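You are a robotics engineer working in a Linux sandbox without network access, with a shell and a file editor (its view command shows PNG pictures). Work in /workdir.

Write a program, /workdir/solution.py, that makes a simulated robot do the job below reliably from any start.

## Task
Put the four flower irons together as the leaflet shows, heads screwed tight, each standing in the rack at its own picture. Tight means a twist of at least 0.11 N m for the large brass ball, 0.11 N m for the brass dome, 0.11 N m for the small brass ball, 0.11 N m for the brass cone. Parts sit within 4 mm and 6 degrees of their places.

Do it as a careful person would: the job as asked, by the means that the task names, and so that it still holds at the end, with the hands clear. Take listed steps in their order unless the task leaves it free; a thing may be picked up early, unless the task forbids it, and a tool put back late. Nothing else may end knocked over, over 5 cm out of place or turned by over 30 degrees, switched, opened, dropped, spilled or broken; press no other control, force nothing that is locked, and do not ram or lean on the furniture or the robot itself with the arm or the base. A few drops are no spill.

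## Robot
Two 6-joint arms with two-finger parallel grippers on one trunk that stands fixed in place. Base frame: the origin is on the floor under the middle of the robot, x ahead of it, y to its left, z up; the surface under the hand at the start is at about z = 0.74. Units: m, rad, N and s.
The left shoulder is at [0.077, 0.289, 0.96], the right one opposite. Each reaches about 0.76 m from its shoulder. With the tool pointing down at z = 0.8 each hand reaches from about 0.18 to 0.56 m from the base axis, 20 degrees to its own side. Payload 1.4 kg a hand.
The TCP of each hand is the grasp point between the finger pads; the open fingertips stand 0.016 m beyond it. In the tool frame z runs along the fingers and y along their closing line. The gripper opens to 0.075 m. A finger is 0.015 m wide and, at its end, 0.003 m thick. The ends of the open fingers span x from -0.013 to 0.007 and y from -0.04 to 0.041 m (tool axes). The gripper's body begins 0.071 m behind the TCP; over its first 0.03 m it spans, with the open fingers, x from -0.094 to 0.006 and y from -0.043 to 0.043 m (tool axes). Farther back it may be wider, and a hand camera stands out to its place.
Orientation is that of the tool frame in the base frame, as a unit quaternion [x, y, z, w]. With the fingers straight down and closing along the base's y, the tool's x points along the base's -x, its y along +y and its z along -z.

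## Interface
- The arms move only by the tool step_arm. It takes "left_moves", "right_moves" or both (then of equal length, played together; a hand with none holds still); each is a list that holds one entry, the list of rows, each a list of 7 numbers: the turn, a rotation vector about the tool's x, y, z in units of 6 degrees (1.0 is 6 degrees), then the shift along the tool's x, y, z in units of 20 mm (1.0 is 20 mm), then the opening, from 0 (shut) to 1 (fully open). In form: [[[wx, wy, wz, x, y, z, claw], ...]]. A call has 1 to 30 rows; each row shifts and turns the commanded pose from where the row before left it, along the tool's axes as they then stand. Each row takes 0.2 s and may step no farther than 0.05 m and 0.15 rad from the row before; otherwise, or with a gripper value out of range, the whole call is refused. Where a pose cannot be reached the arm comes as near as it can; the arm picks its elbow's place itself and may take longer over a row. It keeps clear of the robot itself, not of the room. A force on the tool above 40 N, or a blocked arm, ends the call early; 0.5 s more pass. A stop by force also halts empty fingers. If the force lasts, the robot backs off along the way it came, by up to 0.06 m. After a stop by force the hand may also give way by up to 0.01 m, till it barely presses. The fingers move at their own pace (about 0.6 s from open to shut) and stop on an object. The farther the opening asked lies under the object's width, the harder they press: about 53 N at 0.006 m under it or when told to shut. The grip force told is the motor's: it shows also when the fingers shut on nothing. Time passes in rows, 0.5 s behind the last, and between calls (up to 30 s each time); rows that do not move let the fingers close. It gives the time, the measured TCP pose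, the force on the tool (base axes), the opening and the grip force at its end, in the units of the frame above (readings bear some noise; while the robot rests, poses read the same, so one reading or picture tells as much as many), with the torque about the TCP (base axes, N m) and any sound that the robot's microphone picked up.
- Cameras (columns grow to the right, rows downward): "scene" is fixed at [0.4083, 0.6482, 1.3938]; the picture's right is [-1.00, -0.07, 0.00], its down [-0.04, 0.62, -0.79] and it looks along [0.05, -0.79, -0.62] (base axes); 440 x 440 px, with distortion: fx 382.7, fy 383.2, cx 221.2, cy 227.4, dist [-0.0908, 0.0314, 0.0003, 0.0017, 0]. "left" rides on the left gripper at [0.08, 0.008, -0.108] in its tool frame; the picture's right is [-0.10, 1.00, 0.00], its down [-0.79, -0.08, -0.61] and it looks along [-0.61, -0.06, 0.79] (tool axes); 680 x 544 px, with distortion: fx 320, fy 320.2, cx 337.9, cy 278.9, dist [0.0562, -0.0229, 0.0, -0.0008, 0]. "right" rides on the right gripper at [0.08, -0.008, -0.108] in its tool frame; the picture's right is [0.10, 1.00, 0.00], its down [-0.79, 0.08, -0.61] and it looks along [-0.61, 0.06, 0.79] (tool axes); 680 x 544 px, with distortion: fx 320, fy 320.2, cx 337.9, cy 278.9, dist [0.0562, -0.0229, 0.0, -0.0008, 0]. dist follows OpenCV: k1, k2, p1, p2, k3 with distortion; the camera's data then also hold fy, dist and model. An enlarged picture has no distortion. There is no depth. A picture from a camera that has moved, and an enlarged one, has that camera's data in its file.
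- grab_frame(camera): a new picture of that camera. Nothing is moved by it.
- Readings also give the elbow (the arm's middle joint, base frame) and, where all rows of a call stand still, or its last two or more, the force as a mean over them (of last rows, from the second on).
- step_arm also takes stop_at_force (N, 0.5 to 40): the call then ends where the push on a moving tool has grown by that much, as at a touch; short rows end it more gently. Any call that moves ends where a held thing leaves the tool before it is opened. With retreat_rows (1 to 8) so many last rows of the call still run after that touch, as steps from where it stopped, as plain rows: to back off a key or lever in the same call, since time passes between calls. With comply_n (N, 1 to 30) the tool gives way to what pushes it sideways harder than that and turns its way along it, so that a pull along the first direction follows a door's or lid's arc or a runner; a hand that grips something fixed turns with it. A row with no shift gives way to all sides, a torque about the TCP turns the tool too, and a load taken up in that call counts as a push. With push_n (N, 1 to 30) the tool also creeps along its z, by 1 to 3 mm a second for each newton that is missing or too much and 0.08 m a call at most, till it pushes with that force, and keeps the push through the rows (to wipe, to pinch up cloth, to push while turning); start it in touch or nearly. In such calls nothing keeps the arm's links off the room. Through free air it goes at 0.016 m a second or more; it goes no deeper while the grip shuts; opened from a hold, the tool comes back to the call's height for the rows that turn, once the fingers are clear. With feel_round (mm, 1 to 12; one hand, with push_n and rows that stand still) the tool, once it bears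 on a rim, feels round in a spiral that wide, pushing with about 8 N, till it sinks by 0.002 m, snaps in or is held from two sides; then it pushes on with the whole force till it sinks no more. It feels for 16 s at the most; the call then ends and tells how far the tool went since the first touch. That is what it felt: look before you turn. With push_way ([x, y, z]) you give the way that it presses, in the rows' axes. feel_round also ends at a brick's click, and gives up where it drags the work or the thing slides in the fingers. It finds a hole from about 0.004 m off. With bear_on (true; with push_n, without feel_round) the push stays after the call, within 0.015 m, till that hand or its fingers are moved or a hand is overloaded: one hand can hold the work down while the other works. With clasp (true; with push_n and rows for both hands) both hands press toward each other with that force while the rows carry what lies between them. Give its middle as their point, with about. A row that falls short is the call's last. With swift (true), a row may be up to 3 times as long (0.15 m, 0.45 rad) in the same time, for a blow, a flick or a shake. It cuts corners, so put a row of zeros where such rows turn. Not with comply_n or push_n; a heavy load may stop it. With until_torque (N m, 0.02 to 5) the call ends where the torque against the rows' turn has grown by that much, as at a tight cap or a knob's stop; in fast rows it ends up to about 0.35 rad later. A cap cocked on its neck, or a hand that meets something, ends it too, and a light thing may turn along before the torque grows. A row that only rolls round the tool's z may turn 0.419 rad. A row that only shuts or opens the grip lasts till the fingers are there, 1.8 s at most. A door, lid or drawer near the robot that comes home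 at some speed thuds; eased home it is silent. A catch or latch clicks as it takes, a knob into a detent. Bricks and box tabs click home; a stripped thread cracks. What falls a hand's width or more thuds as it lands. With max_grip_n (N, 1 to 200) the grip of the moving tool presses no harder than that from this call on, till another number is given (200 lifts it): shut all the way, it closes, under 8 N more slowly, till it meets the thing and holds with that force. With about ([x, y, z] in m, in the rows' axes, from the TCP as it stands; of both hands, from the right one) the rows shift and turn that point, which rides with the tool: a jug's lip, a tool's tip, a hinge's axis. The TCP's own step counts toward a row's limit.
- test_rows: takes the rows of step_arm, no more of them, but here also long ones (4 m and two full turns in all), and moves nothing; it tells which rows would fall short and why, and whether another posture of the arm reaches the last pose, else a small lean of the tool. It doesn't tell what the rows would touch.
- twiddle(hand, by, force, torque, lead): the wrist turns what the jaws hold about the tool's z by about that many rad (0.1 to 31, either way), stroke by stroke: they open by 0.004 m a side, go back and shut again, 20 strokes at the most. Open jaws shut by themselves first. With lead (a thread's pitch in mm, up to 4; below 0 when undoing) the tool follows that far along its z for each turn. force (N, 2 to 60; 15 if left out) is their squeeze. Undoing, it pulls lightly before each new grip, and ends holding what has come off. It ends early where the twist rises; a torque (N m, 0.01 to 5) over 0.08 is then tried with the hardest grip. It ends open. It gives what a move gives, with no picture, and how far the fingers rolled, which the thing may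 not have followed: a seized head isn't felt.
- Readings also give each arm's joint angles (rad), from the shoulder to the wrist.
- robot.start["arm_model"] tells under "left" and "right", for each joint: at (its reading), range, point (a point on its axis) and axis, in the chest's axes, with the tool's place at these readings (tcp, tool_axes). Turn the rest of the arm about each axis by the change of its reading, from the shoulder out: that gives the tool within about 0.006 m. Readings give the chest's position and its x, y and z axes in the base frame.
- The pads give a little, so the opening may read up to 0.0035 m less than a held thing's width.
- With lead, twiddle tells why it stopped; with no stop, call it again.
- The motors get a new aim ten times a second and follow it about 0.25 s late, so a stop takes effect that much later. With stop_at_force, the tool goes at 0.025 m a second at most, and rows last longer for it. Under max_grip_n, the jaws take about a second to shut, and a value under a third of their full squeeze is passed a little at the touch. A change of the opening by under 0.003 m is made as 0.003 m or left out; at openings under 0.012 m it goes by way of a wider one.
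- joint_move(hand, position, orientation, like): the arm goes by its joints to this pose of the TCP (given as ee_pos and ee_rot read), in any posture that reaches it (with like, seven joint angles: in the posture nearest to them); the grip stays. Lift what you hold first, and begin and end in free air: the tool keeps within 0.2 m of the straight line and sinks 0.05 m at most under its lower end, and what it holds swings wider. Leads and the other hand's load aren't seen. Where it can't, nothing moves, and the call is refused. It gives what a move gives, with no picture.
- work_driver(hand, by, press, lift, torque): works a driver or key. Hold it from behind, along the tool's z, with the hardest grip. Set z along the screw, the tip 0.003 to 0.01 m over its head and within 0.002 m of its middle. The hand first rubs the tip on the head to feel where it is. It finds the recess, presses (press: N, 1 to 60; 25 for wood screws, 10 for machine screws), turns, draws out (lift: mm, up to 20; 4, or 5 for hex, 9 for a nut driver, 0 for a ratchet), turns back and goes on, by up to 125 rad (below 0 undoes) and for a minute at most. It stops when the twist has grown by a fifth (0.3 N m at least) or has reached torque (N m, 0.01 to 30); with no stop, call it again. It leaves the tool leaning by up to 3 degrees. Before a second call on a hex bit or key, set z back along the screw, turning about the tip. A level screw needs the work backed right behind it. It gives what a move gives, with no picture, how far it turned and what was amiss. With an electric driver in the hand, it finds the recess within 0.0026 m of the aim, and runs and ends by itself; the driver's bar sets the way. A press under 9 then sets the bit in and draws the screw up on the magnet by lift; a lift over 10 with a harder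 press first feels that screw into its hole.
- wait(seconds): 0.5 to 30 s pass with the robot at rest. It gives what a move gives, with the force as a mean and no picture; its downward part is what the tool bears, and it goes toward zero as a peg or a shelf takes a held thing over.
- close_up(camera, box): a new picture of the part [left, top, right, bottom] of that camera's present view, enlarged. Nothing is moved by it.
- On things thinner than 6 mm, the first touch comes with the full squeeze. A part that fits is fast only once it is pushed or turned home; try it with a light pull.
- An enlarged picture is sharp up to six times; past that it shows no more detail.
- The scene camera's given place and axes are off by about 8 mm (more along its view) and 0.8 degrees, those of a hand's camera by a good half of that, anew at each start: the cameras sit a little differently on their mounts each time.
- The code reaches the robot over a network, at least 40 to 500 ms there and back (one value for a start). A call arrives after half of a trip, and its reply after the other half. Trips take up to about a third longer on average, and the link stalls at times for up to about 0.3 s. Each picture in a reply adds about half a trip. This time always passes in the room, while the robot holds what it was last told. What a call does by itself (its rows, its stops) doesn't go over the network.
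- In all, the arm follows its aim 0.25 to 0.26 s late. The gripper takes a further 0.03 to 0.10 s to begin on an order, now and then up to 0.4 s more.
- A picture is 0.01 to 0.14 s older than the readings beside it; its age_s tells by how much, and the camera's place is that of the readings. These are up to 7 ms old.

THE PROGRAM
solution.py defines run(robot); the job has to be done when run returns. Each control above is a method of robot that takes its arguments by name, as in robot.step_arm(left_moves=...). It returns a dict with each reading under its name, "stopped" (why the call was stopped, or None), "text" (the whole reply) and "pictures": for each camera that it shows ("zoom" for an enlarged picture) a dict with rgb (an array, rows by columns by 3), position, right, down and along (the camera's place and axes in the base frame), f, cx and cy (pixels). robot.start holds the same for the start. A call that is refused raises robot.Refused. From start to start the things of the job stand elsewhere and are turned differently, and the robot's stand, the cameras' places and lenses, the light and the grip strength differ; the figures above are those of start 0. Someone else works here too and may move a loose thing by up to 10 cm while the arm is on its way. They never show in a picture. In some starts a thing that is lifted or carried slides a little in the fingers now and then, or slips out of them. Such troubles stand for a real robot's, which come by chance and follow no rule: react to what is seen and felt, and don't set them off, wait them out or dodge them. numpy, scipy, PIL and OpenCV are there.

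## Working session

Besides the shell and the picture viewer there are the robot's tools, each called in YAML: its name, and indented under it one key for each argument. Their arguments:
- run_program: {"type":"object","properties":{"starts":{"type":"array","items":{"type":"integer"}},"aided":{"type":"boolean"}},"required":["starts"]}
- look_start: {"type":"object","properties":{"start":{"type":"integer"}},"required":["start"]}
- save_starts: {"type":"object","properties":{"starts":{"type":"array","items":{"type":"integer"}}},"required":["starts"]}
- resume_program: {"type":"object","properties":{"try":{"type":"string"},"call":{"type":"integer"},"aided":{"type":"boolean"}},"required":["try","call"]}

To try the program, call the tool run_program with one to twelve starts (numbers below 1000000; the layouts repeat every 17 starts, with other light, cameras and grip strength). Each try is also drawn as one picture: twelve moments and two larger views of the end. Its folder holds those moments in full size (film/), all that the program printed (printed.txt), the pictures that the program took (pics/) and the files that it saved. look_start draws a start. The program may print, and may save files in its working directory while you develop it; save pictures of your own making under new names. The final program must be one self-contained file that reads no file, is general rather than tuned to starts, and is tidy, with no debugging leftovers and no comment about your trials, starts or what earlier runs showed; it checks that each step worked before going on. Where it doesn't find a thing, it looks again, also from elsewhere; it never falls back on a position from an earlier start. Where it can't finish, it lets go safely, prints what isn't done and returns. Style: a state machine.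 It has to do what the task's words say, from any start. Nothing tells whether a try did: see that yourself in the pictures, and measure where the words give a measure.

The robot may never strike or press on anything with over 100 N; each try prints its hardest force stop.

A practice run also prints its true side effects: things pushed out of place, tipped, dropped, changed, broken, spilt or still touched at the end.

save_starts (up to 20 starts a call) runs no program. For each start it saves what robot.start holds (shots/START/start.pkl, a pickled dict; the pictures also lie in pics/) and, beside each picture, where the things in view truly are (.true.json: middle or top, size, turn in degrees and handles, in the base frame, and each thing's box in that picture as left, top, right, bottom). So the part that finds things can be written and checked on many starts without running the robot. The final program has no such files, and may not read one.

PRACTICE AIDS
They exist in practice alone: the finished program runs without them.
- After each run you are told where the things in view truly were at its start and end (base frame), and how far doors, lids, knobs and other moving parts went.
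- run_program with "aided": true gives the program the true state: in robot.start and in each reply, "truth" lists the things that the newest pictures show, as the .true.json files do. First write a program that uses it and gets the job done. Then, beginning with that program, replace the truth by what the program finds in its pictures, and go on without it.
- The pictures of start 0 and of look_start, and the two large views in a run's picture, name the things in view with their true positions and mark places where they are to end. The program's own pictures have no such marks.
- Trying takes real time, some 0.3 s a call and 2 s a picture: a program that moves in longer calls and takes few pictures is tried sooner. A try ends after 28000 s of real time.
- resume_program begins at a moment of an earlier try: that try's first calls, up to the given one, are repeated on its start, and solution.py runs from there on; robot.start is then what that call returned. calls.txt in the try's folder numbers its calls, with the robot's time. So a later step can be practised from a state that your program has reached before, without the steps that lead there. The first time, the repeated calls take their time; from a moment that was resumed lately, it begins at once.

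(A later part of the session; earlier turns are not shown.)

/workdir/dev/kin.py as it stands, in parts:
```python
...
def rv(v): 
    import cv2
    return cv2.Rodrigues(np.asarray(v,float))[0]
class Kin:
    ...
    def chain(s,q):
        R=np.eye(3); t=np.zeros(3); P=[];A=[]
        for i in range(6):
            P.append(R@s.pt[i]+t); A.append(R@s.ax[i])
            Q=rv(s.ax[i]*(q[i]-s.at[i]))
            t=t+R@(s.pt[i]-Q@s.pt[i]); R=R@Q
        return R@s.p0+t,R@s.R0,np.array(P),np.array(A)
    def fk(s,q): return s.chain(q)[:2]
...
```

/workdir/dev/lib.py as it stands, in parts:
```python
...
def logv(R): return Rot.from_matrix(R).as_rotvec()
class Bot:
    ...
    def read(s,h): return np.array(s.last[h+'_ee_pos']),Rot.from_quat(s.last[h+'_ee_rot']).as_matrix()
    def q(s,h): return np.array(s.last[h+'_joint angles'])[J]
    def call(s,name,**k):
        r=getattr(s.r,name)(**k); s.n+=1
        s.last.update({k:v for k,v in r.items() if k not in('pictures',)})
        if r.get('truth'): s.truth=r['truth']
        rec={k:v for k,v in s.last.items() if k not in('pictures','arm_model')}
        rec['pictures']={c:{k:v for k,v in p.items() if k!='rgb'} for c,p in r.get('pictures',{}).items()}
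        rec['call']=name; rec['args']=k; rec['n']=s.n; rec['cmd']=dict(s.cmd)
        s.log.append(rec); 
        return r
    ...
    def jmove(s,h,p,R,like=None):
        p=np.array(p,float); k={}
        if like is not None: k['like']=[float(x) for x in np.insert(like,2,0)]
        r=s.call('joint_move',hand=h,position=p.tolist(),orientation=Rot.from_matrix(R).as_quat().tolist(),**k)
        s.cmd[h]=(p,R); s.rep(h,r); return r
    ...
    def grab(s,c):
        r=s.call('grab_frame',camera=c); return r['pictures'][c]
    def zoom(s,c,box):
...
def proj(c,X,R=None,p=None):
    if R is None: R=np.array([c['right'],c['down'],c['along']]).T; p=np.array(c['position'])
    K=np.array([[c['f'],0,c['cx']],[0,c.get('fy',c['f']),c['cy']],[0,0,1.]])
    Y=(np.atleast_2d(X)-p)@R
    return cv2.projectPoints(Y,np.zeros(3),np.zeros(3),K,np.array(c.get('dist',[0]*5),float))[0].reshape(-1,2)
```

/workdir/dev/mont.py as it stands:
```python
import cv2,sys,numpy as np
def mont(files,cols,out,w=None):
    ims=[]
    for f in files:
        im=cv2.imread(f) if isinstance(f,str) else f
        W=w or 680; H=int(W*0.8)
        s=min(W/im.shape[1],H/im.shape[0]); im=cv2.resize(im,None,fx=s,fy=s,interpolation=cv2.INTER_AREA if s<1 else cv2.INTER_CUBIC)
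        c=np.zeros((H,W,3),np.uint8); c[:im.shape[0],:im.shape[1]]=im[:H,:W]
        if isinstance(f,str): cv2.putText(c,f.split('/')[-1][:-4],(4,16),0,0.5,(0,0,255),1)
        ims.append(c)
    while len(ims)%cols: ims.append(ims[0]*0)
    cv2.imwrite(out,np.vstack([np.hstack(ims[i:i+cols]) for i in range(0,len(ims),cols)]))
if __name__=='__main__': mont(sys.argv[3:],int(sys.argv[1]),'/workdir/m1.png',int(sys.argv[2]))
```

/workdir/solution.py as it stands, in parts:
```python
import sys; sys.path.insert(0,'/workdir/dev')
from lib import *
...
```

run_program:
  starts: [0,5]
  aided: true

```text
start 0: the program ran to its end; ended at 284 s after 219 calls; force stops 0; side effects: none; picture: runs/006_start0/film.png
truly, at the start (base frame, m): iron rack middle [0.597, -0.013, 0.764], turned -89.0 degrees; iron handle middle [0.459, 0.218, 0.757], turned -102.0 degrees; heat guard middle [0.338, -0.24, 0.757], turned 10.0 degrees; iron handle middle [0.448, 0.164, 0.757], turned -102.0 degrees; heat guard middle [0.622, -0.266, 0.757], turned -33.0 degrees; iron handle middle [0.438, 0.113, 0.757], turned -102.0 degrees; heat guard middle [0.601, -0.37, 0.757], turned 88.0 degrees; iron handle middle [0.427, 0.059, 0.757], turned -102.0 degrees; heat guard middle [0.493, -0.368, 0.757], turned 124.0 degrees; large brass ball middle [0.434, -0.181, 0.762], turned 20.0 degrees; brass dome middle [0.505, -0.037, 0.755], turned 98.0 degrees; small brass ball middle [0.349, -0.168, 0.749], turned 114.0 degrees; brass cone middle [0.4, -0.013, 0.749], turned -152.0 degrees; peg board middle [0.435, -0.178, 0.748], turned -84.0 degrees; handle rest middle [0.422, 0.143, 0.745], turned -102.0 degrees; stem sleeve middle [0.364, 0.35, 0.759], turned -90.0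 degrees
truly, at the end (base frame, m): iron rack middle [0.597, -0.013, 0.764], turned -89.0 degrees; iron handle middle [0.459, 0.218, 0.757], turned -102.0 degrees; heat guard middle [0.338, -0.24, 0.757], turned 10.0 degrees; iron handle middle [0.448, 0.164, 0.757], turned -102.0 degrees; heat guard middle [0.622, -0.266, 0.757], turned -33.0 degrees; iron handle middle [0.438, 0.113, 0.757], turned -102.0 degrees; heat guard middle [0.601, -0.37, 0.757], turned 88.0 degrees; iron handle middle [0.427, 0.059, 0.757], turned -102.0 degrees; heat guard middle [0.493, -0.368, 0.757], turned 124.0 degrees; large brass ball middle [0.434, -0.181, 0.762], turned 20.0 degrees; brass dome middle [0.505, -0.037, 0.755], turned 98.0 degrees; small brass ball middle [0.349, -0.168, 0.749], turned 114.0 degrees; brass cone middle [0.4, -0.013, 0.749], turned -152.0 degrees; flower heart middle [0.364, 0.4, 0.756], turned -90.0 degrees; stem sleeve middle [0.364, 0.35, 0.759], turned -90.0 degrees; small parts board middle [0.364, 0.475, 0.747], turned -90.0 degrees

start 5: the program ran to its end; ended at 193 s after 219 calls; force stops 0; side effects: none; picture: runs/006_start5/film.png
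truly, at the start (base frame, m): iron rack middle [0.546, 0.019, 0.764], turned -96.0 degrees; iron handle middle [0.379, 0.261, 0.757], turned -90.0 degrees; heat guard middle [0.322, -0.009, 0.757], turned -101.0 degrees; iron handle middle [0.379, 0.206, 0.757], turned -90.0 degrees; heat guard middle [0.306, -0.152, 0.757], turned -71.0 degrees; iron handle middle [0.379, 0.154, 0.757], turned -90.0 degrees; heat guard middle [0.328, -0.265, 0.757], turned 95.0 degrees; iron handle middle [0.379, 0.099, 0.757], turned -90.0 degrees; heat guard middle [0.264, -0.038, 0.757], turned 162.0 degrees; large brass ball middle [0.393, 0.008, 0.754], turned -175.0 degrees; brass dome middle [0.299, -0.096, 0.755], turned 32.0 degrees; small brass ball middle [0.41, -0.18, 0.757], turned -146.0 degrees; brass cone middle [0.586, -0.216, 0.749], turned 179.0 degrees; handle rest middle [0.358, 0.18, 0.745], turned -90.0 degrees; peg board middle [0.409, -0.163, 0.748], turned -94.0 degrees; stem sleeve middle [0.314, 0.4, 0.759], turned -90.0 degrees
truly, at the end (base frame, m): iron rack middle [0.546, 0.019, 0.764], turned -96.0 degrees; iron handle middle [0.379, 0.261, 0.757], turned -90.0 degrees; heat guard middle [0.322, -0.009, 0.757], turned -101.0 degrees; iron handle middle [0.379, 0.206, 0.757], turned -90.0 degrees; heat guard middle [0.306, -0.152, 0.757], turned -71.0 degrees; iron handle middle [0.379, 0.154, 0.757], turned -90.0 degrees; heat guard middle [0.328, -0.265, 0.757], turned 95.0 degrees; iron handle middle [0.379, 0.099, 0.757], turned -90.0 degrees; heat guard middle [0.264, -0.038, 0.757], turned 162.0 degrees; large brass ball middle [0.393, 0.008, 0.754], turned -175.0 degrees; brass dome middle [0.299, -0.096, 0.755], turned 32.0 degrees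; small brass ball middle [0.41, -0.18, 0.757], turned -146.0 degrees; brass cone middle [0.586, -0.216, 0.749], turned 179.0 degrees; stem sleeve middle [0.314, 0.4, 0.759], turned -90.0 degrees; small parts board middle [0.314, 0.525, 0.747], turned -90.0 degrees; leaf sprig middle [0.393, 0.455, 0.746], turned -90.0 degrees
```

```bash
cd /workdir; d=$(ls -d runs/* | tail -2 | head -1); grep -c refused $d/log.txt; python3 dev/mont.py 5 300 $(ls $d/pics/*[tf]t.png | sed -n '3~4p'); ls -la --time-style=full-iso runs/00[67]*/log.txt runs/00[67]*/pics/000_left.png
```

```text
0
-rw-r--r-- 1 agent agent   9961 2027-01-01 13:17:39.921889419 +0000 runs/006_start0/log.txt
-rw-r--r-- 1 agent agent 454585 1970-01-01 00:00:00.000000000 +0000 runs/006_start0/pics/000_left.png
-rw-r--r-- 1 agent agent   9931 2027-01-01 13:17:06.556880655 +0000 runs/006_start5/log.txt
-rw-r--r-- 1 agent agent 414592 1970-01-01 00:00:00.000000000 +0000 runs/006_start5/pics/000_left.png
```

View /workdir/m1.png

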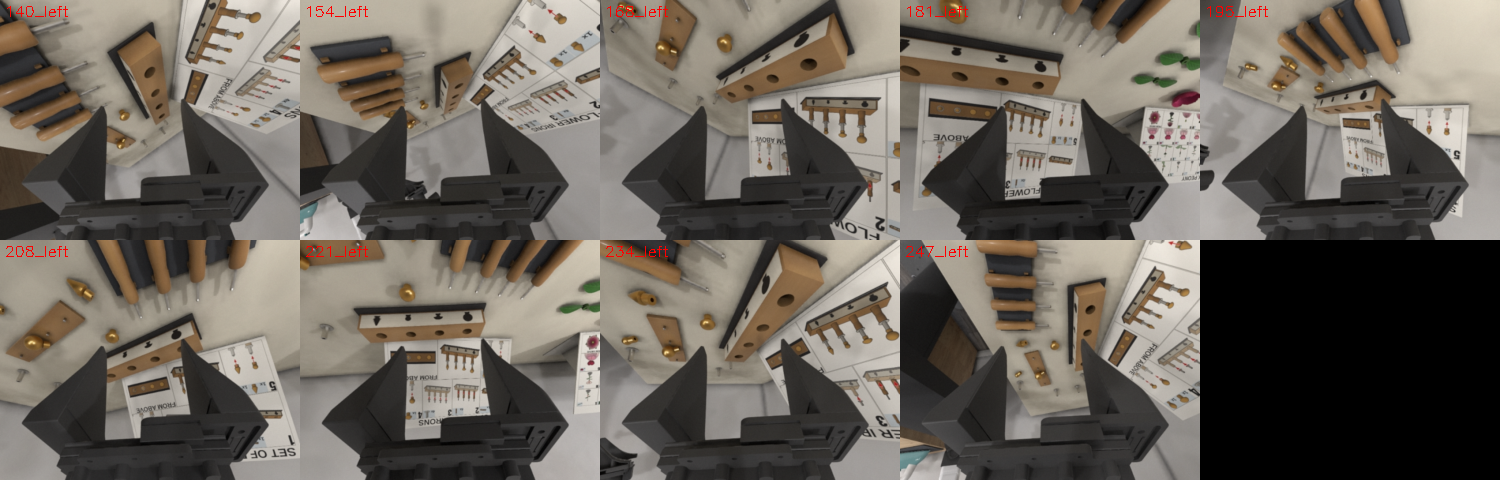

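```bash
cd /workdir; cat > dev/sfm.py <<'E'
import sys,glob,json,pickle,cv2; sys.path.insert(0,'/workdir/dev')
from lib import *
from scipy.optimize import least_squares
import scipy.sparse as sp, scipy.sparse.linalg as spl
def load(d):
    L=pickle.load(open(d+'/log.pkl','rb')); recs=[r for r in L['log'] if r['call']=='grab_frame']
    fs=[f for f in sorted(glob.glob(d+'/pics/*.png')) if not f.split('/')[-1].startswith('000') and 'zoom' not in f]
    V=[]
    js={f:json.load(open(f[:-3]+'json')) for f in fs}
    for r in recs:
        h=list(r['pictures'])[0]; c=r['pictures'][h]
        f=[f for f in fs if h in f and np.allclose(js[f]['position'],c['position'],atol=2e-4)]
        if not f: continue
        V.append(dict(h=h,c=c,f=f[0],R=Rot.from_matrix(np.array([c['right'],c['down'],c['along']]).T).as_matrix(),p=np.array(c['position']),q=np.array(r[h+'_joint angles'])[J],tp=np.array(r[h+'_ee_pos']),tR=Rot.from_quat(r[h+'_ee_rot']).as_matrix(),rec=r))
    return V,L
if __name__=='__main__':
    d=sys.argv[1]; V,L=load(d); print(len(V))
    sift=cv2.SIFT_create(1500,contrastThreshold=0.015)
    masks={}
    for h in ('left','right'):
        st=np.array([cv2.imread(v['f'],0) for v in V if v['h']==h]); m=(np.percentile(st,85,axis=0)>np.percentile(st,50)*1.15).astype(np.uint8)
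        masks[h]=cv2.erode(m,np.ones((13,13)))
    for v in V:
        im=cv2.imread(v['f'],0); k,ds=sift.detectAndCompute(im,masks[v['h']]); c=v['c']
        K=np.array([[c['f'],0,c['cx']],[0,c['fy'],c['cy']],[0,0,1.]])
        v['x']=cv2.undistortPoints(np.array([a.pt for a in k]).reshape(-1,1,2)-0.25,K,np.array(c['dist'])).reshape(-1,2); v['d']=np.sqrt(ds/ds.sum(1,keepdims=True))
    par={}
    def find(a):
        while par.setdefault(a,a)!=a: par[a]=par[par[a]]; a=par[a]
        return a
    for i,a in enumerate(V):
        for j in range(i):
            b=V[j]; S=a['d']@b['d'].T; m=S.argmax(1); s2=np.partition(S,-2,axis=1)[:,-2:]
            ok=(np.sqrt(2-2*s2[:,1].clip(0,1))<0.75*np.sqrt(2-2*s2[:,0].clip(0,1)))&(S.argmax(0)[m]==np.arange(len(m)))
            ia=np.where(ok)[0]; ib=m[ok]
            if len(ia)<20: continue
            E,inl=cv2.findEssentialMat(a['x'][ia],b['x'][ib],np.eye(3),cv2.RANSAC,0.999,0.8/320)
            if inl is None or inl.sum()<18: continue
            for x,y in zip(ia[inl.ravel()>0],ib[inl.ravel()>0]): par[find((i,x))]=find((j,y))
    tr={}
    for a in list(par): tr.setdefault(find(a),[]).append(a)
    tr=[t for t in tr.values() if len(t)>=3 and len({a[0] for a in t})==len(t)]
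    X=[];ci=[];pi=[];uv=[]
    for t in tr:
        A=np.zeros((3,3));bb=np.zeros(3);ds=[]
        for i,k in t:
            r=V[i]['R']@np.r_[V[i]['x'][k],1]; r/=np.linalg.norm(r); M=np.eye(3)-np.outer(r,r); A+=M; bb+=M@V[i]['p']; ds.append(r)
        if np.linalg.eigvalsh(A)[0]<0.02: continue
        x=np.linalg.solve(A,bb)
        if min((x-V[i]['p'])@r/np.linalg.norm(x-V[i]['p']) for (i,k),r in zip(t,ds))<0.98: continue
        for i,k in t: ci.append(i);pi.append(len(X));uv.append(V[i]['x'][k])
        X.append(x)
    X=np.array(X);ci=np.array(ci);pi=np.array(pi);uv=np.array(uv); n=len(V); print(len(X),len(ci))
    R=np.array([v['R'] for v in V]);P=np.array([v['p'] for v in V]);R0=R.copy();P0=P.copy()
    for it in range(40):
        dX=X[pi]-P[ci]; Y=np.einsum('nij,ni->nj',R[ci],dX); e=(Y[:,:2]/Y[:,2:]-uv)*320
        sc=max(0.5,15*0.7**it); w=1/np.sqrt(1+(e**2).sum(1)/sc**2)/0.4
        Jp=np.zeros((len(ci),2,3)); Jp[:,0,0]=Jp[:,1,1]=1; Jp[:,:,2]=-Y[:,:2]/Y[:,2:]; Jp*=(320*w/Y[:,2])[:,None,None]
        JX=np.einsum('nak,nik->nai',Jp,R[ci]); Jw=np.cross(JX,dX[:,None,:])
        vals=np.concatenate([Jw,-JX,JX],2); cols=np.concatenate([ci[:,None]*6+np.arange(6),6*n+pi[:,None]*3+np.arange(3)],1)
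        A=sp.csr_matrix((vals.ravel(),(np.repeat(np.arange(2*len(ci)),9),np.repeat(cols[:,None,:],2,1).ravel())),shape=(2*len(ci),6*n+3*len(X)))
        pw=np.r_[np.tile([1/0.06]*3+[1/0.012]*3,n),np.full(3*len(X),1.)]**2
        pe=np.r_[np.hstack([Rot.from_matrix(R@R0.transpose(0,2,1)).as_rotvec(),P-P0]).ravel(),np.zeros(3*len(X))]
        Hh=(A.T@A+sp.diags(pw)).tocsc(); dx=-spl.spsolve(Hh,A.T@(e*w[:,None]).ravel()+pw*pe)
        dc=dx[:6*n].reshape(n,6); R=Rot.from_rotvec(dc[:,:3]).as_matrix()@R; P=P+dc[:,3:]; X=X+dx[6*n:].reshape(-1,3)
    en=np.linalg.norm(e,axis=1); print('med',np.median(en))
    for i,v in enumerate(V):
        v['Rt']=R[i];v['pt']=P[i];v['n']=int(((ci==i)&(en<1)).sum()); del v['d'],v['x']
        print(v['h'],v['n'],v['q'].round(2),'base',np.degrees(logv(R[i]@R0[i].T)).round(1),'tool',np.degrees(v['tR'].T@logv(R[i]@R0[i].T)).round(1),((P[i]-P0[i])*1000).round(1)) if i%3==0 else 0
    pickle.dump((V,L['am'],X,ci,pi,uv,en),open(d+'/sfm.pkl','wb'))
E
time python3 dev/sfm.py runs/006_start0;  python3 dev/sfm.py runs/006_start5
```

```text
72
1813 10483
med 0.29405921711393324
right 97 [1.03 0.48 1.44 0.97 2.14 1.24] base [-0.6 -0.8 -1.2] tool [ 1.  -1.1  0.7] [-2.7 -6.3 -2.7]
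right 148 [ 0.47  0.89  0.69  1.22  1.36 -0.51] base [-1.7  2.5 -2.1] tool [-0.3  2.7  2.4] [0.  0.4 3.2]
right 19 [-0.16  0.47  1.82  0.62  0.7  -1.28] base [-0.2  5.1 -0.8] tool [-2.4  2.   4.2] [ 3.9 -1.5  1.3]
right 69 [ 0.76  0.61  1.44  0.5   1.75 -0.94] base [-0.6  1.9 -1.6] tool [-1.6  1.4  1.4] [-3.  -1.7 -0.6]
right 33 [ 0.06  0.35  1.95  0.26  1.1  -0.62] base [ 0.2  3.9 -1.4] tool [-1.3  2.5  3.1] [2.5 1.6 2.1]
right 133 [0.46 0.32 1.35 1.16 1.67 0.1 ] base [-1.1  1.2 -2.2] tool [1.3 1.6 1.8] [ 2.2 -0.9  3.7]
right 108 [0.95 0.39 1.5  0.92 2.03 1.05] base [-0.8 -0.2 -1.7] tool [ 1.6 -0.5  1. ] [-1.  -5.5 -1.8]
right 144 [0.87 0.68 0.85 1.32 1.78 0.61] base [-1.5  0.3 -2. ] tool [2.  0.6 1.4] [-2.2 -3.3  0.5]
right 136 [ 0.51 -0.02  2.39 -0.    1.59 -1.  ] base [ 0.3  2.8 -1.5] tool [-2.   1.2  2.2] [ 1.1 -4.6 -1. ]
right 74 [ 0.09  0.36  1.86  0.52  0.9  -0.97] base [-0.9  4.5 -1.2] tool [-2.   2.4  3.6] [ 2.3 -0.7  1.5]
right 118 [0.36 0.07 2.22 0.19 1.57 1.38] base [ 0.   2.2 -1.9] tool [ 2.1 -0.2  2. ] [ 3.5 -0.1 -2.1]
right 148 [0.64 0.38 1.49 0.96 1.66 0.28] base [-1.3  1.  -2.2] tool [1.6 1.4 1.8] [ 0.7 -2.7  2.8]
left 135 [ 0.33  0.37  1.78  0.43  1.44 -0.92] base [ 1.1 -1.3  0.8] tool [-1.7  0.8  0.2] [-2.4 -2.2  3.6]
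left 128 [ 0.14  0.65  0.92  1.32  1.28 -1.72] base [ 0.9 -1.2  0.8] tool [-1.   1.4 -0.2] [-7.9 -1.5  1.8]
left 171 [0.66 0.4  1.28 1.32 1.76 0.92] base [ 1.3 -1.3  0.5] tool [-1.  -1.6 -0.3] [-0.2  6.6 -5.2]
left 140 [ 0.28  0.77  1.05  0.95  1.04 -0.2 ] base [ 1.2 -1.8  1.3] tool [-2.2 -1.   0.2] [ 2.3  5.  -4.7]
left 93 [ 0.61  0.14  2.27 -0.04  1.36  0.24] base [ 1.4 -2.   1.7] tool [-2.6 -1.4  0.5] [ 4.1  1.1 -2.6]
left 141 [ 0.36  0.2   2.06  0.3   1.37 -0.29] base [ 1.3 -1.6  1. ] tool [-2.2 -0.4  0.3] [-0.1  0.4  0.3]
left 123 [0.49 0.47 1.03 1.45 1.67 0.33] base [ 1.2 -1.3  0.5] tool [-1.4 -1.1 -0.2] [ 0.2  5.2 -3.5]
left 165 [0.54 0.48 1.51 0.84 1.62 0.14] base [ 1.3 -1.4  0.6] tool [-1.8 -0.8  0. ] [ 2.1  3.3 -2.5]
left 125 [0.66 0.64 1.32 0.8  1.85 0.6 ] base [ 1.5 -1.2  0.8] tool [-1.7 -1.2 -0. ] [ 3.6  7.5 -2.3]
left 86 [0.43 0.82 0.83 1.21 1.65 0.67] base [ 1.4 -1.   0.7] tool [-1.3 -1.4 -0.2] [ 0.2 10.6 -4.7]
left 160 [0.79 0.31 1.79 0.73 2.05 1.71] base [ 1.6 -1.   0.9] tool [-0.3 -2.1 -0.1] [-3.   9.3 -6.5]
left 169 [ 0.27  0.5   1.1   1.37  1.35 -1.28] base [ 0.7 -1.4  0.6] tool [-1.5  0.8 -0.2] [-4.  -2.9  0.3]
72
1628 9807
med 0.27266482467744796
right 108 [1.03 0.47 1.45 0.97 2.14 1.24] base [-0.4 -1.4  1.9] tool [-1.1 -1.3 -1.6] [-6.5 -1.5  0.5]
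right 166 [ 0.47  0.89  0.66  1.23  1.36 -0.51] base [-1.7 -2.1  1.3] tool [ 1.9  0.4 -2.3] [1.4 2.7 0.1]
right 119 [-0.16  0.47  1.82  0.62  0.7  -1.27] base [-3.2 -2.   1.1] tool [ 1.   2.3 -3. ] [ 4.7 -3.   6. ]
right 81 [ 0.76  0.61  1.44  0.51  1.75 -0.94] base [-1.3 -1.9  1. ] tool [ 1.4  0.6 -2. ] [-4.   6.7  5.4]
right 92 [ 0.06  0.35  1.95  0.28  1.1  -0.62] base [-2.7 -1.8  1. ] tool [ 1.7  0.8 -2.8] [ 3.5 -1.6  6.4]
right 188 [0.46 0.32 1.35 1.17 1.67 0.1 ] base [-1.6 -1.7  1.3] tool [ 1.6 -1.2 -1.8] [ 1.7 -0.5  0.3]
right 141 [0.95 0.38 1.5  0.92 2.03 1.05] base [-0.6 -1.5  1.6] tool [-0.6 -1.5 -1.6] [-3.9 -1.4 -0.2]
right 196 [0.87 0.69 0.84 1.33 1.78 0.61] base [-0.7 -1.8  1.6] tool [ 0.5 -1.6 -1.9] [-1.8  0.8 -3.2]
right 253 [ 0.51 -0.02  2.38  0.    1.59 -0.99] base [-1.7 -2.   0.5] tool [ 1.6  0.6 -2.1] [-1.1  2.9 11.2]
right 145 [ 0.09  0.36  1.87  0.52  0.9  -0.97] base [-2.6 -2.2  1.2] tool [ 1.4  1.7 -2.9] [4.5 0.1 5.9]
right 152 [0.36 0.07 2.22 0.19 1.57 1.38] base [-1.7 -2.   1.1] tool [-1.  -1.4 -2.3] [-5.9 -0.5 -1.9]
right 151 [0.64 0.38 1.49 0.96 1.66 0.28] base [-1.1 -1.9  1.5] tool [ 1.1 -1.4 -2. ] [-0.   0.1 -1.1]
left 91 [ 0.33  0.38  1.78  0.43  1.44 -0.91] base [ 2.5  2.1 -1.5] tool [2.  2.4 1.8] [ 1.  -0.8 -0.9]
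left 65 [ 0.15  0.65  0.91  1.32  1.29 -1.72] base [ 1.6  2.3 -1.7] tool [3.  0.3 1.2] [ 5.7 -2.  -5.1]
left 129 [0.65 0.4  1.28 1.32 1.76 0.92] base [ 3.1  1.8 -2. ] tool [-2.9  0.9  2.7] [ 0.5 -3.  -0.3]
left 71 [ 0.28  0.78  1.04  0.96  1.04 -0.21] base [ 2.1  1.4 -1.2] tool [-0.5  2.7  0.5] [-0.2  1.  -2. ]
left 53 [ 0.61  0.14  2.26 -0.03  1.36  0.25] base [ 3.4  0.8 -0.7] tool [-1.9  2.6  1.5] [-0.5  2.2 -3.3]
left 84 [ 0.36  0.2   2.06  0.3   1.36 -0.29] base [ 2.7  1.7 -1.3] tool [0.  3.1 1.6] [-1.7 -0.3 -0.4]
left 66 [0.49 0.47 1.03 1.46 1.67 0.34] base [ 2.6  2.1 -1.9] tool [-1.8  2.4  2.4] [ 1.4 -2.3  2.8]
left 91 [0.54 0.48 1.51 0.83 1.61 0.14] base [ 2.8  1.8 -2. ] tool [-1.2  2.7  2.5] [-0.5 -0.6  1.7]
left 46 [0.66 0.64 1.32 0.8  1.85 0.61] base [ 3.6  1.9 -1.7] tool [-2.5  1.9  3.1] [-2.1 -0.3 -1.7]
left 49 [0.43 0.82 0.82 1.22 1.65 0.67] base [ 2.6  2.4 -1.9] tool [-2.5  1.9  2.5] [-1.6 -2.7 -0.9]
left 68 [0.8  0.31 1.79 0.73 2.05 1.71] base [ 4.   1.8 -1.5] tool [-2.6 -1.4  3.6] [-0.3 -3.3 -7.9]
left 94 [ 0.27  0.5   1.1   1.37  1.34 -1.28] base [ 1.6  2.  -1.8] tool [2.4 1.5 1.3] [ 4.9  0.2 -1. ]
real	2m26.532s
user	3m57.802s
sys	0m1.742s
```

```bash
cd /workdir; cat > dev/errfit.py <<'E'
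import sys,pickle; sys.path.insert(0,'/workdir/dev')
from lib import *
from scipy.optimize import least_squares
np.set_printoptions(precision=2,suppress=True,linewidth=200)
def grav(K,q):
    # rough gravity moments about each joint
    p,R,P,A=K.chain(q)
    ms=[(1.2,(P[1]+P[2])/2,2),(0.9,(P[2]+P[3])/2,3),(0.4,P[4],4),(0.35,P[5],5),(0.6,p+R@[-0.035,0,-0.09],6)]
    return np.array([sum(m*9.81*A[i]@np.cross(c-P[i],[0,0,-1]) for m,c,k in ms if k>i) for i in range(6)])
def fit(d,terms,show=False):
    V,am,X,ci,pi,uv,en=pickle.load(open(d+'/sfm.pkl','rb'))
    K={h:Kin(am[h]) for h in am}
    for i,v in enumerate(V):
        v['g']=grav(K[v['h']],v['q']); v['dir']=np.sign(v['q']-V[i-1]['q'])
        v['fk']=K[v['h']].fk(v['q'])
    V=[v for v in V if v['n']>40]
    sizes=dict(off=6,cam=6,comp=6,back=6,gain=6,sgn=6,base=6,tcp=3); n=sum(sizes[t] for t in terms)
    def un(x,h):
        o=7+(h=='left')*n; r={t:np.zeros(s) for t,s in sizes.items()}
        for t in terms: r[t]=x[o:o+sizes[t]]; o+=sizes[t]
        return r
    def res(x):
        E=[]; G=rv(x[:3]); c0=np.array([0.5,0,0.8]); PP={h:un(x,h) for h in K}
        for v in V:
            a=PP[v['h']]; q=v['q']+a['off']+a['comp']*v['g']+a['back']*v['dir']+a['gain']*(v['q']-[0.5,0.4,1.5,0.8,1.57,0])+a['sgn']*np.tanh(v['g']/0.05)
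            p,R=K[v['h']].fk(q); p0,R0=v['fk']
            cp=v['tR'].T@(v['p']-v['tp']); cR=v['tR'].T@v['R']
            dR=R@R0.T; Rt=dR@v['tR']; pt=v['tp']+p-p0
            Rc=Rt@rv(a['cam'][:3])@cR; pc=pt+Rt@(cp+a['cam'][3:]*0.2)
            sh=np.array([0.06,0.3 if v['h']=='left' else -0.3,0.92]); B=rv(a['base'][:3]); Rc=B@Rc; pc=B@(pc-sh)+sh+a['base'][3:]*0.2
            Rs=G@v['Rt']; ps=G@(v['pt']-c0)*(1+x[6])+c0+x[3:6]
            # residual: rotation, and position of a point 0.3 m ahead
            E.append(np.r_[np.degrees(logv(Rc@Rs.T))/0.2,(pc+0.3*Rc[:,2]-ps-0.3*Rs[:,2])*1000])
        return np.array(E)
    o=least_squares(lambda x:np.r_[res(x).ravel(),x[7:]/0.03],np.zeros(7+2*n),loss='soft_l1',max_nfev=12)
    E=res(o.x); print(d,terms,'rot deg',np.sqrt((E[:,:3]**2).mean(0))*0.2,'mm',np.sqrt((E[:,3:]**2).mean(0)))
    if show:
        print('gauge',o.x[:7]*1000)
        for h in K: print(h,{t:np.degrees(un(o.x,h)[t]) for t in terms})
    return o.x,V,E
if __name__=='__main__':
  for d in sys.argv[1:]:
    for terms in (['cam'],['off','cam'],['off','cam','comp'],['off','cam','back'],['off','cam','gain'],['off','cam','sgn'],['off','cam','base'],['off','cam','comp','back','gain','sgn']):
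        fit(d,terms,len(terms)>1)
E
export OMP_NUM_THREADS=1; (python3 dev/errfit.py runs/006_start0 > /tmp/a.txt &  python3 dev/errfit.py runs/006_start5 > /tmp/b.txt; wait); cat /tmp/a.txt /tmp/b.txt | sed 's/array//g'
```

```text
runs/006_start0 ['cam'] rot deg [0.71 1.26 0.37] mm [3.7  2.81 3.41]
runs/006_start0 ['off', 'cam'] rot deg [0.13 0.1  0.15] mm [0.77 1.13 0.52]
gauge [  1.72  10.61 -44.05  -2.55  -9.46  -2.74  -0.2 ]
left {'off': ([ 0.96,  0.4 ,  0.34, -0.56,  1.  , -1.22]), 'cam': ([-0.22, -0.28,  0.12, -1.86,  1.67,  0.61])}
right {'off': ([-0.45,  0.77,  0.18,  1.75,  1.38,  1.9 ]), 'cam': ([-0.23, -0.05,  2.01,  0.05, -0.16, -1.31])}
runs/006_start0 ['off', 'cam', 'comp'] rot deg [0.51 0.99 0.3 ] mm [2.75 3.63 2.24]
gauge [-3.98  3.98  0.05 -1.75 -0.24 -3.11  0.7 ]
left {'off': ([-0.37, -0.02,  0.01, -0.1 ,  0.66, -0.06]), 'cam': ([-0.57, -0.16, -0.02, -0.11,  0.13,  0.07]), 'comp': ([-0.  ,  0.01,  0.06, -0.08,  0.  , -0.  ])}
right {'off': ([-0.46, -0.02,  0.02,  0.2 ,  0.38,  0.46]), 'cam': ([ 0.16,  0.05,  0.54, -0.05, -0.12, -0.09]), 'comp': ([-0.  ,  0.04,  0.17,  0.14, -0.01,  0.  ])}
runs/006_start0 ['off', 'cam', 'back'] rot deg [0.12 0.11 0.14] mm [0.74 1.03 0.42]
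gauge [  1.15  11.71 -45.88  -2.41  -9.8   -2.2   -2.52]
left {'off': ([ 1.02,  0.49,  0.2 , -0.51,  0.99, -1.27]), 'cam': ([-0.17, -0.27,  0.09, -2.03,  1.79,  0.65]), 'back': ([-0.07,  0.01, -0.01, -0.03, -0.05, -0.06])}
right {'off': ([-0.46,  0.94, -0.1 ,  1.96,  1.4 ,  2.02]), 'cam': ([-0.18, -0.06,  2.06, -0.01,  0.01, -1.37]), 'back': ([-0.11,  0.  ,  0.  , -0.02, -0.07, -0.05])}
runs/006_start0 ['off', 'cam', 'gain'] rot deg [0.09 0.07 0.14] mm [0.7  1.09 0.39]
gauge [  2.06  11.56 -43.61  -4.49  -9.18  -1.     0.04]
left {'off': ([ 1.03, -0.2 ,  0.61, -0.25,  1.  , -1.07]), 'cam': ([-0.25, -0.26,  0.2 , -1.9 ,  1.66,  0.73]), 'gain': ([ 0.23,  0.47,  0.03, -0.17, -0.01,  0.  ])}
right {'off': ([-0.35,  0.39,  0.2 ,  2.22,  1.35,  1.94]), 'cam': ([-0.15, -0.19,  2.12,  0.09,  0.05, -1.26]), 'gain': ([-0.15,  0.3 , -0.02, -0.22, -0.56,  0.01])}
runs/006_start0 ['off', 'cam', 'sgn'] rot deg [0.1  0.09 0.14] mm [0.75 1.13 0.51]
gauge [  1.59  12.53 -43.75  -2.81  -9.58  -4.27   0.2 ]
left {'off': ([ 0.96,  0.24,  0.21, -0.3 ,  0.97, -1.2 ]), 'cam': ([-0.21, -0.31,  0.1 , -1.83,  1.66,  0.74]), 'sgn': ([-0.  ,  0.24,  0.21, -0.3 ,  0.07,  0.01])}
right {'off': ([-0.47,  0.4 ,  0.14,  0.89,  1.37,  1.94]), 'cam': ([-0.22, -0.12,  2.03,  0.06, -0.12, -1.11]), 'sgn': ([ 0.  ,  0.4 ,  0.14,  0.89,  0.14, -0.01])}
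runs/006_start0 ['off', 'cam', 'base'] rot deg [0.1  0.08 0.14] mm [0.72 1.15 0.49]
gauge [  3.18   9.2  -40.82  -2.45  -8.39  -1.85   0.77]
left {'off': ([ 0.44,  0.79,  0.22, -0.59,  0.97, -1.01]), 'cam': ([-0.23, -0.2 ,  0.18, -1.93,  1.65,  0.53]), 'base': ([ 0.  , -0.4 , -0.48, -0.27,  0.3 ,  0.15])}
right {'off': ([-0.12,  0.27,  0.12,  1.86,  1.38,  1.77]), 'cam': ([-0.19, -0.16,  2.25,  0.07,  0.06, -1.51]), 'base': ([-0.21,  0.36, -0.1 ,  0.27, -0.3 , -0.15])}
runs/006_start0 ['off', 'cam', 'comp', 'back', 'gain', 'sgn'] rot deg [0.53 0.99 0.36] mm [2.78 3.62 2.19]
gauge [-4.05  3.6   0.08 -1.98 -0.24 -2.59 -0.15]
left {'off': ([-0.37, -0.02,  0.02, -0.08,  0.62, -0.05]), 'cam': ([-0.53, -0.13, -0.03, -0.09,  0.12,  0.05]), 'comp': ([-0.  ,  0.01,  0.06, -0.06,  0.01, -0.  ]), 'back': ([-0.06,  0.  ,  0.03,  0.05,  0.04,  0.01]), 'gain': ([-0.03,  0.03, -0.03,  0.01, -0.02,  0.05]), 'sgn': ([-0.  , -0.02,  0.02, -0.08,  0.  , -0.02])}
right {'off': ([-0.46, -0.02,  0.02,  0.16,  0.35,  0.42]), 'cam': ([ 0.16,  0.04,  0.5 , -0.04, -0.13, -0.08]), 'comp': ([ 0.  ,  0.04,  0.16,  0.12, -0.01,  0.  ]), 'back': ([-0.03, -0.03,  0.04,  0.1 , -0.01, -0.02]), 'gain': ([-0.01,  0.03, -0.07,  0.04,  0.02, -0.02]), 'sgn': ([-0.  , -0.02,  0.02,  0.16, -0.07,  0.02])}
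runs/006_start5 ['cam'] rot deg [1.57 1.25 0.5 ] mm [2.03 3.47 4.42]
runs/006_start5 ['off', 'cam'] rot deg [0.34 0.2  0.18] mm [1.56 1.66 1.66]
gauge [-1.68  0.9   9.79 -2.53  6.57 -2.75 -3.77]
left {'off': ([-0.12,  0.89,  0.44,  1.45,  0.91, -0.82]), 'cam': ([-0.06,  0.19,  0.87, -0.  , -0.09, -0.34])}
right {'off': ([ 1.47,  0.33, -0.12, -1.1 ,  1.63, -0.69]), 'cam': ([ 0.27,  0.16, -0.7 ,  0.2 , -0.01,  0.02])}
runs/006_start5 ['off', 'cam', 'comp'] rot deg [0.46 0.21 0.18] mm [1.55 1.61 0.77]
gauge [ 2.83  2.56 11.13 -2.97  8.09 -3.33 -4.01]
left {'off': ([-0.32,  0.63,  0.06,  1.26,  0.72, -0.75]), 'cam': ([-0.02, -0.12,  0.82,  0.23, -0.1 , -0.22]), 'comp': ([ 0.  ,  0.03,  0.08,  0.59,  0.09, -0.01])}
right {'off': ([ 1.65, -0.23, -0.03, -1.08,  1.61, -0.63]), 'cam': ([ 0.2 ,  0.2 , -0.57,  0.01, -0.11, -0.1 ]), 'comp': ([ 0.  ,  0.08,  0.  , -0.23,  0.45,  0.  ])}
runs/006_start5 ['off', 'cam', 'back'] rot deg [0.11 0.14 0.15] mm [0.77 1.   0.7 ]
gauge [ 5.46  2.82 31.5   2.07 19.9  -7.07  7.72]
left {'off': ([-1.63,  1.67, -0.48,  2.19,  1.06, -0.95]), 'cam': ([-0.19, -0.13,  1.12,  1.6 , -0.18, -0.91]), 'back': ([-0.06,  0.  ,  0.01, -0.04, -0.11, -0.07])}
right {'off': ([ 2.68,  1.89, -0.89, -2.37,  1.74, -1.01]), 'cam': ([-0.21,  0.46, -0.24, -0.71, -1.17, -0.81]), 'back': ([-0.07, -0.03,  0.  ,  0.01, -0.09, -0.05])}
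runs/006_start5 ['off', 'cam', 'gain'] rot deg [0.1  0.09 0.12] mm [0.73 1.08 0.66]
gauge [ 5.99  6.56 30.   -0.22 19.22 -8.51 12.9 ]
left {'off': ([-1.49,  1.57, -0.47,  2.49,  1.01, -0.91]), 'cam': ([-0.16, -0.14,  1.1 ,  1.97, -0.18, -0.96]), 'gain': ([ 0.1 ,  0.43,  0.23, -0.07, -0.41,  0.01])}
right {'off': ([ 2.59,  1.44, -0.68, -1.87,  1.57, -0.92]), 'cam': ([-0.17,  0.37, -0.27, -0.37, -0.99, -0.41]), 'gain': ([ 0.11,  0.39,  0.23,  0.  , -0.58, -0.02])}
runs/006_start5 ['off', 'cam', 'sgn'] rot deg [0.11 0.12 0.13] mm [0.74 1.03 0.7 ]
gauge [ 4.8   4.12 20.09 -0.38 14.85 -7.98  3.9 ]
left {'off': ([-0.99,  0.83, -0.13,  1.02,  1.05, -0.93]), 'cam': ([-0.14, -0.12,  1.07,  1.1 , -0.15, -0.48]), 'sgn': ([-0.  ,  0.83, -0.13,  1.02,  0.12,  0.02])}
right {'off': ([ 2.24,  0.54, -0.04, -1.06,  1.72, -0.72]), 'cam': ([-0.04,  0.34, -0.32, -0.3 , -0.61, -0.03]), 'sgn': ([ 0.  ,  0.54, -0.04, -1.06,  0.19,  0.01])}
runs/006_start5 ['off', 'cam', 'base'] rot deg [0.1  0.08 0.15] mm [0.61 0.91 0.48]
gauge [10.27 -2.4  23.99  0.72 16.9  -2.97  7.04]
left {'off': ([-0.65,  1.17, -0.19,  2.31,  0.9 , -0.92]), 'cam': ([-0.08, -0.11,  1.09,  1.32, -0.05, -1.45]), 'base': ([ 0.57, -0.34,  0.58,  0.41, -0.27, -0.13])}
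right {'off': ([ 1.15,  0.68, -0.54, -2.06,  1.71, -1.07]), 'cam': ([-0.12,  0.29, -0.21, -0.25, -0.84, -0.58]), 'base': ([-0.1 ,  0.38,  1.07, -0.41,  0.27,  0.13])}
runs/006_start5 ['off', 'cam', 'comp', 'back', 'gain', 'sgn'] rot deg [0.4  0.2  0.17] mm [1.03 1.44 0.84]
gauge [ 4.03  4.73  7.32 -2.78  6.59 -5.09 -2.41]
left {'off': ([-0.23,  0.41, -0.02,  0.85,  0.73, -0.81]), 'cam': ([ 0.01, -0.2 ,  0.9 ,  0.46, -0.11, -0.23]), 'comp': ([-0.  ,  0.11, -0.09,  0.5 ,  0.  , -0.01]), 'back': ([-0.05, -0.05, -0.01,  0.02, -0.04,  0.04]), 'gain': ([ 0.  , -0.47,  0.2 ,  0.26,  0.01, -0.25]), 'sgn': ([ 0.  ,  0.41, -0.02,  0.85, -0.06, -0.22])}
right {'off': ([ 1.54, -0.19,  0.04, -0.63,  1.67, -0.57]), 'cam': ([ 0.06,  0.16, -0.43, -0.1 , -0.22,  0.08]), 'comp': ([ 0.  ,  0.06,  0.1 , -0.25,  0.14,  0.01]), 'back': ([-0.07, -0.05, -0.03, -0.06, -0.09, -0.06]), 'gain': ([ 0.2 ,  0.31, -0.14, -0.3 , -0.32,  0.12]), 'sgn': ([ 0.  , -0.19,  0.04, -0.63,  0.15,  0.13])}
```

```bash
cd /workdir; cat > dev/ortho.py <<'E'
import sys,pickle; sys.path.insert(0,'/workdir/dev')
from lib import *
d=sys.argv[1]
V,am,X,ci,pi,uv,en=pickle.load(open(d+'/sfm.pkl','rb'))
def dirs(v,u):
    c=v['c']; K=np.array([[c['f'],0,c['cx']],[0,c['fy'],c['cy']],[0,0,1.]])
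    r=v['Rt']@np.r_[cv2.undistortPoints(np.array(u,float).reshape(-1,1,2),K,np.array(c['dist'])).ravel(),1]; return r/np.linalg.norm(r)
# median ortho-photo at a given height
def ortho(z,x0,x1,y0,y1,res=0.0004):
    xs=np.arange(x0,x1,res); ys=np.arange(y0,y1,res); G=np.stack([*np.meshgrid(xs,ys,indexing='ij'),np.full((len(xs),len(ys)),z)],-1)
    st=[]
    for v in V[:36]:
        if v['n']<60 or v['Rt'][2,2]>-0.55: continue
        u=proj(v['c'],G.reshape(-1,3),v['Rt'],v['pt']).reshape(len(xs),len(ys),2).astype(np.float32)
        st.append(cv2.remap(cv2.imread(v['f']),u[...,0],u[...,1],cv2.INTER_LINEAR))
    return np.median(st,0).astype(np.uint8)
cv2.imwrite('m1.png',np.vstack([ortho(z,0.53,0.67,-0.2,0.2) for z in (0.785,0.79,0.795)]))
E
python3 dev/ortho.py runs/006_start0; python3 dev/mont.py 2 680 runs/005_start0/pics/021_zoom.png runs/005_start0/pics/041_left.png; cp m1.png m2.png; python3 dev/ortho.py runs/006_start0
```

```text
(no output)
```

View /workdir/m1.png

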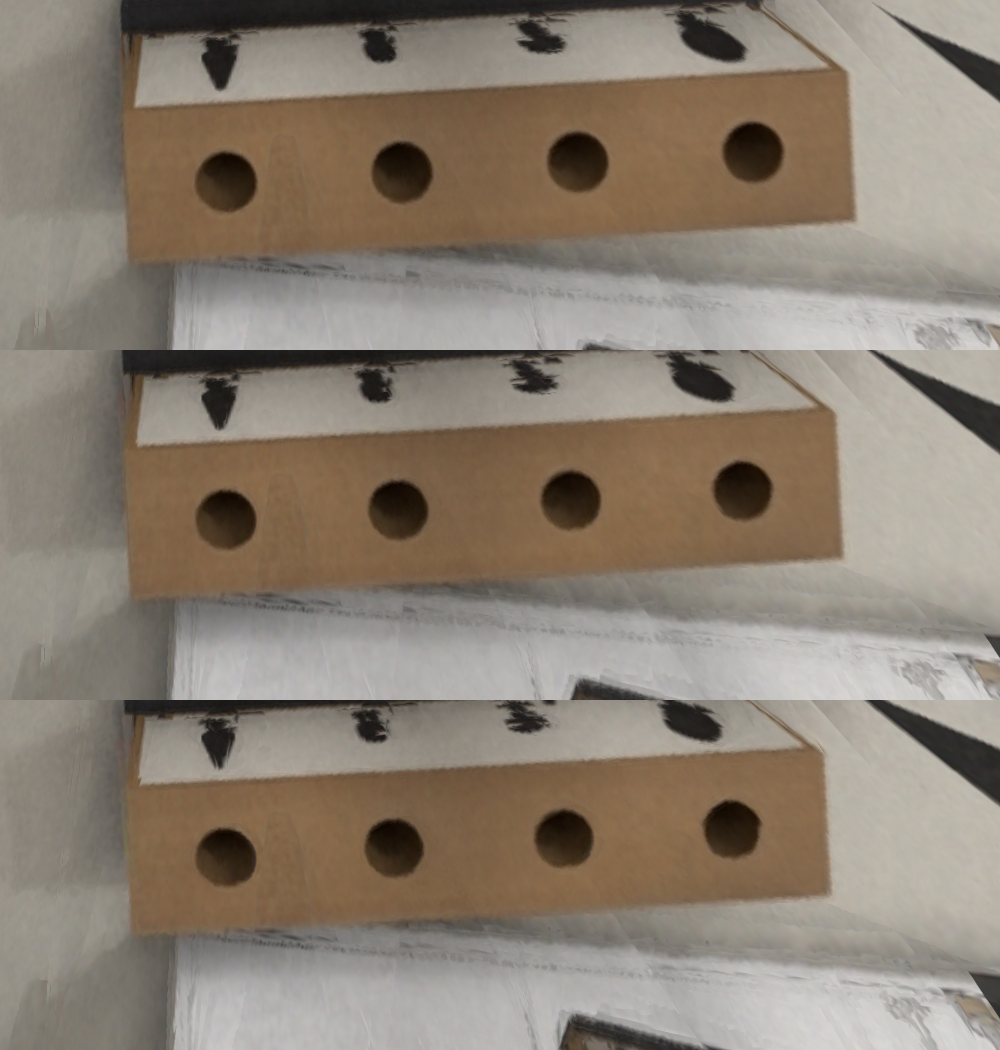

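View /workdir/m2.png

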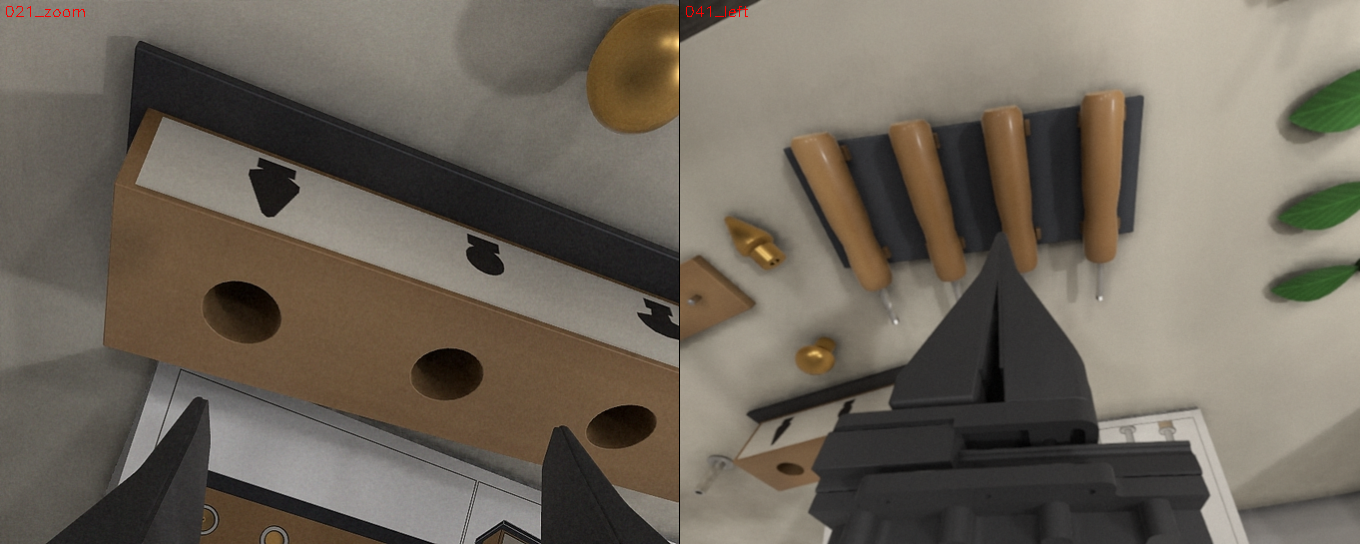

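```bash
cd /workdir; cat > dev/colours.py <<'E'
import json,cv2,numpy as np
np.set_printoptions(precision=2,suppress=True,linewidth=200)
def feat(im):
    L=np.log(cv2.GaussianBlur(im.astype(np.float32),(0,0),1)+4); return np.dstack([L.mean(2),L[...,2]-L[...,0],L[...,1]-(L[...,0]+L[...,2])/2])
allv={}
for s in range(17):
  for c in ('left','right'):
    im=cv2.imread(f'shots/{s}/pics/000_{c}.png'); F=feat(im); T=json.load(open(f'shots/{s}/pics/000_{c}.true.json'))['things']
    fin=np.median(F[440:520,200:480].reshape(-1,3),0); tab=[]; vals={}
    for t in T:
        if 'box' not in t: continue
        x0,y0,x1,y1=t['box']; cx,cy=(x0+x1)//2,(y0+y1)//2
        if cy>235 or not 10<cx<670 or cy<10: continue
        k='brass' if 'brass' in t['name'] else t['name']
        vals.setdefault(k,[]).append(np.median(F[cy-4:cy+5,cx-4:cx+5].reshape(-1,3),0))
        if k in('brass','heat guard'): tab.append(np.median(F[max(0,y0-20):y1+20,max(0,x0-20):x1+20].reshape(-1,3),0))
    if not tab: continue
    tab=np.median(tab,0); allv.setdefault('table',[]).append(tab); allv.setdefault('finger',[]).append(fin); allv.setdefault('finger-t',[]).append(fin-tab)
    for k in vals:
        for v in vals[k]: allv.setdefault(k+'-t',[]).append(v-tab)
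for k,v in allv.items(): print(k,len(v),np.percentile(v,[3,25,50,75,97],axis=0).T.round(2).tolist())
E
python3 dev/colours.py
```

```text
table 33 [[4.41, 4.66, 4.81, 4.91, 5.06], [0.05, 0.12, 0.17, 0.2, 0.3], [0.01, 0.02, 0.03, 0.04, 0.06]]
finger 33 [[3.43, 3.64, 3.74, 3.87, 4.02], [-0.08, -0.01, 0.03, 0.08, 0.19], [-0.03, -0.01, -0.01, 0.01, 0.02]]
finger-t 33 [[-1.23, -1.16, -1.06, -0.92, -0.73], [-0.15, -0.14, -0.13, -0.12, -0.1], [-0.04, -0.04, -0.03, -0.03, -0.03]]
iron handle-t 76 [[-1.01, -0.53, -0.38, -0.29, -0.04], [0.51, 0.54, 0.57, 0.59, 0.64], [0.02, 0.04, 0.04, 0.05, 0.05]]
brass-t 51 [[-0.74, -0.62, -0.53, -0.35, -0.03], [0.64, 0.77, 0.8, 0.82, 0.9], [0.13, 0.15, 0.16, 0.16, 0.18]]
handle rest-t 25 [[-1.62, -1.33, -1.16, -0.83, -0.22], [-0.21, -0.18, -0.16, 0.48, 0.66], [-0.06, -0.05, -0.04, 0.03, 0.06]]
stem sleeve-t 15 [[-1.46, -1.37, -1.24, -1.09, -0.77], [0.22, 0.26, 0.29, 0.3, 0.36], [0.38, 0.38, 0.39, 0.4, 0.43]]
heat guard-t 65 [[-0.62, -0.44, -0.36, -0.22, -0.13], [-0.02, 0.0, 0.01, 0.02, 0.04], [-0.01, -0.01, -0.0, 0.0, 0.01]]
peg board-t 13 [[-0.64, -0.31, -0.27, -0.12, 0.0], [0.24, 0.48, 0.48, 0.5, 0.6], [0.0, 0.03, 0.04, 0.04, 0.11]]
leaf sprig-t 1 [[-1.59, -1.59, -1.59, -1.59, -1.59], [0.15, 0.15, 0.15, 0.15, 0.15], [0.64, 0.64, 0.64, 0.64, 0.64]]
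flower heart-t 1 [[-0.02, -0.02, -0.02, -0.02, -0.02], [0.51, 0.51, 0.51, 0.51, 0.51], [0.37, 0.37, 0.37, 0.37, 0.37]]
calyx-t 1 [[-0.67, -0.67, -0.67, -0.67, -0.67], [0.12, 0.12, 0.12, 0.12, 0.12], [0.39, 0.39, 0.39, 0.39, 0.39]]
```

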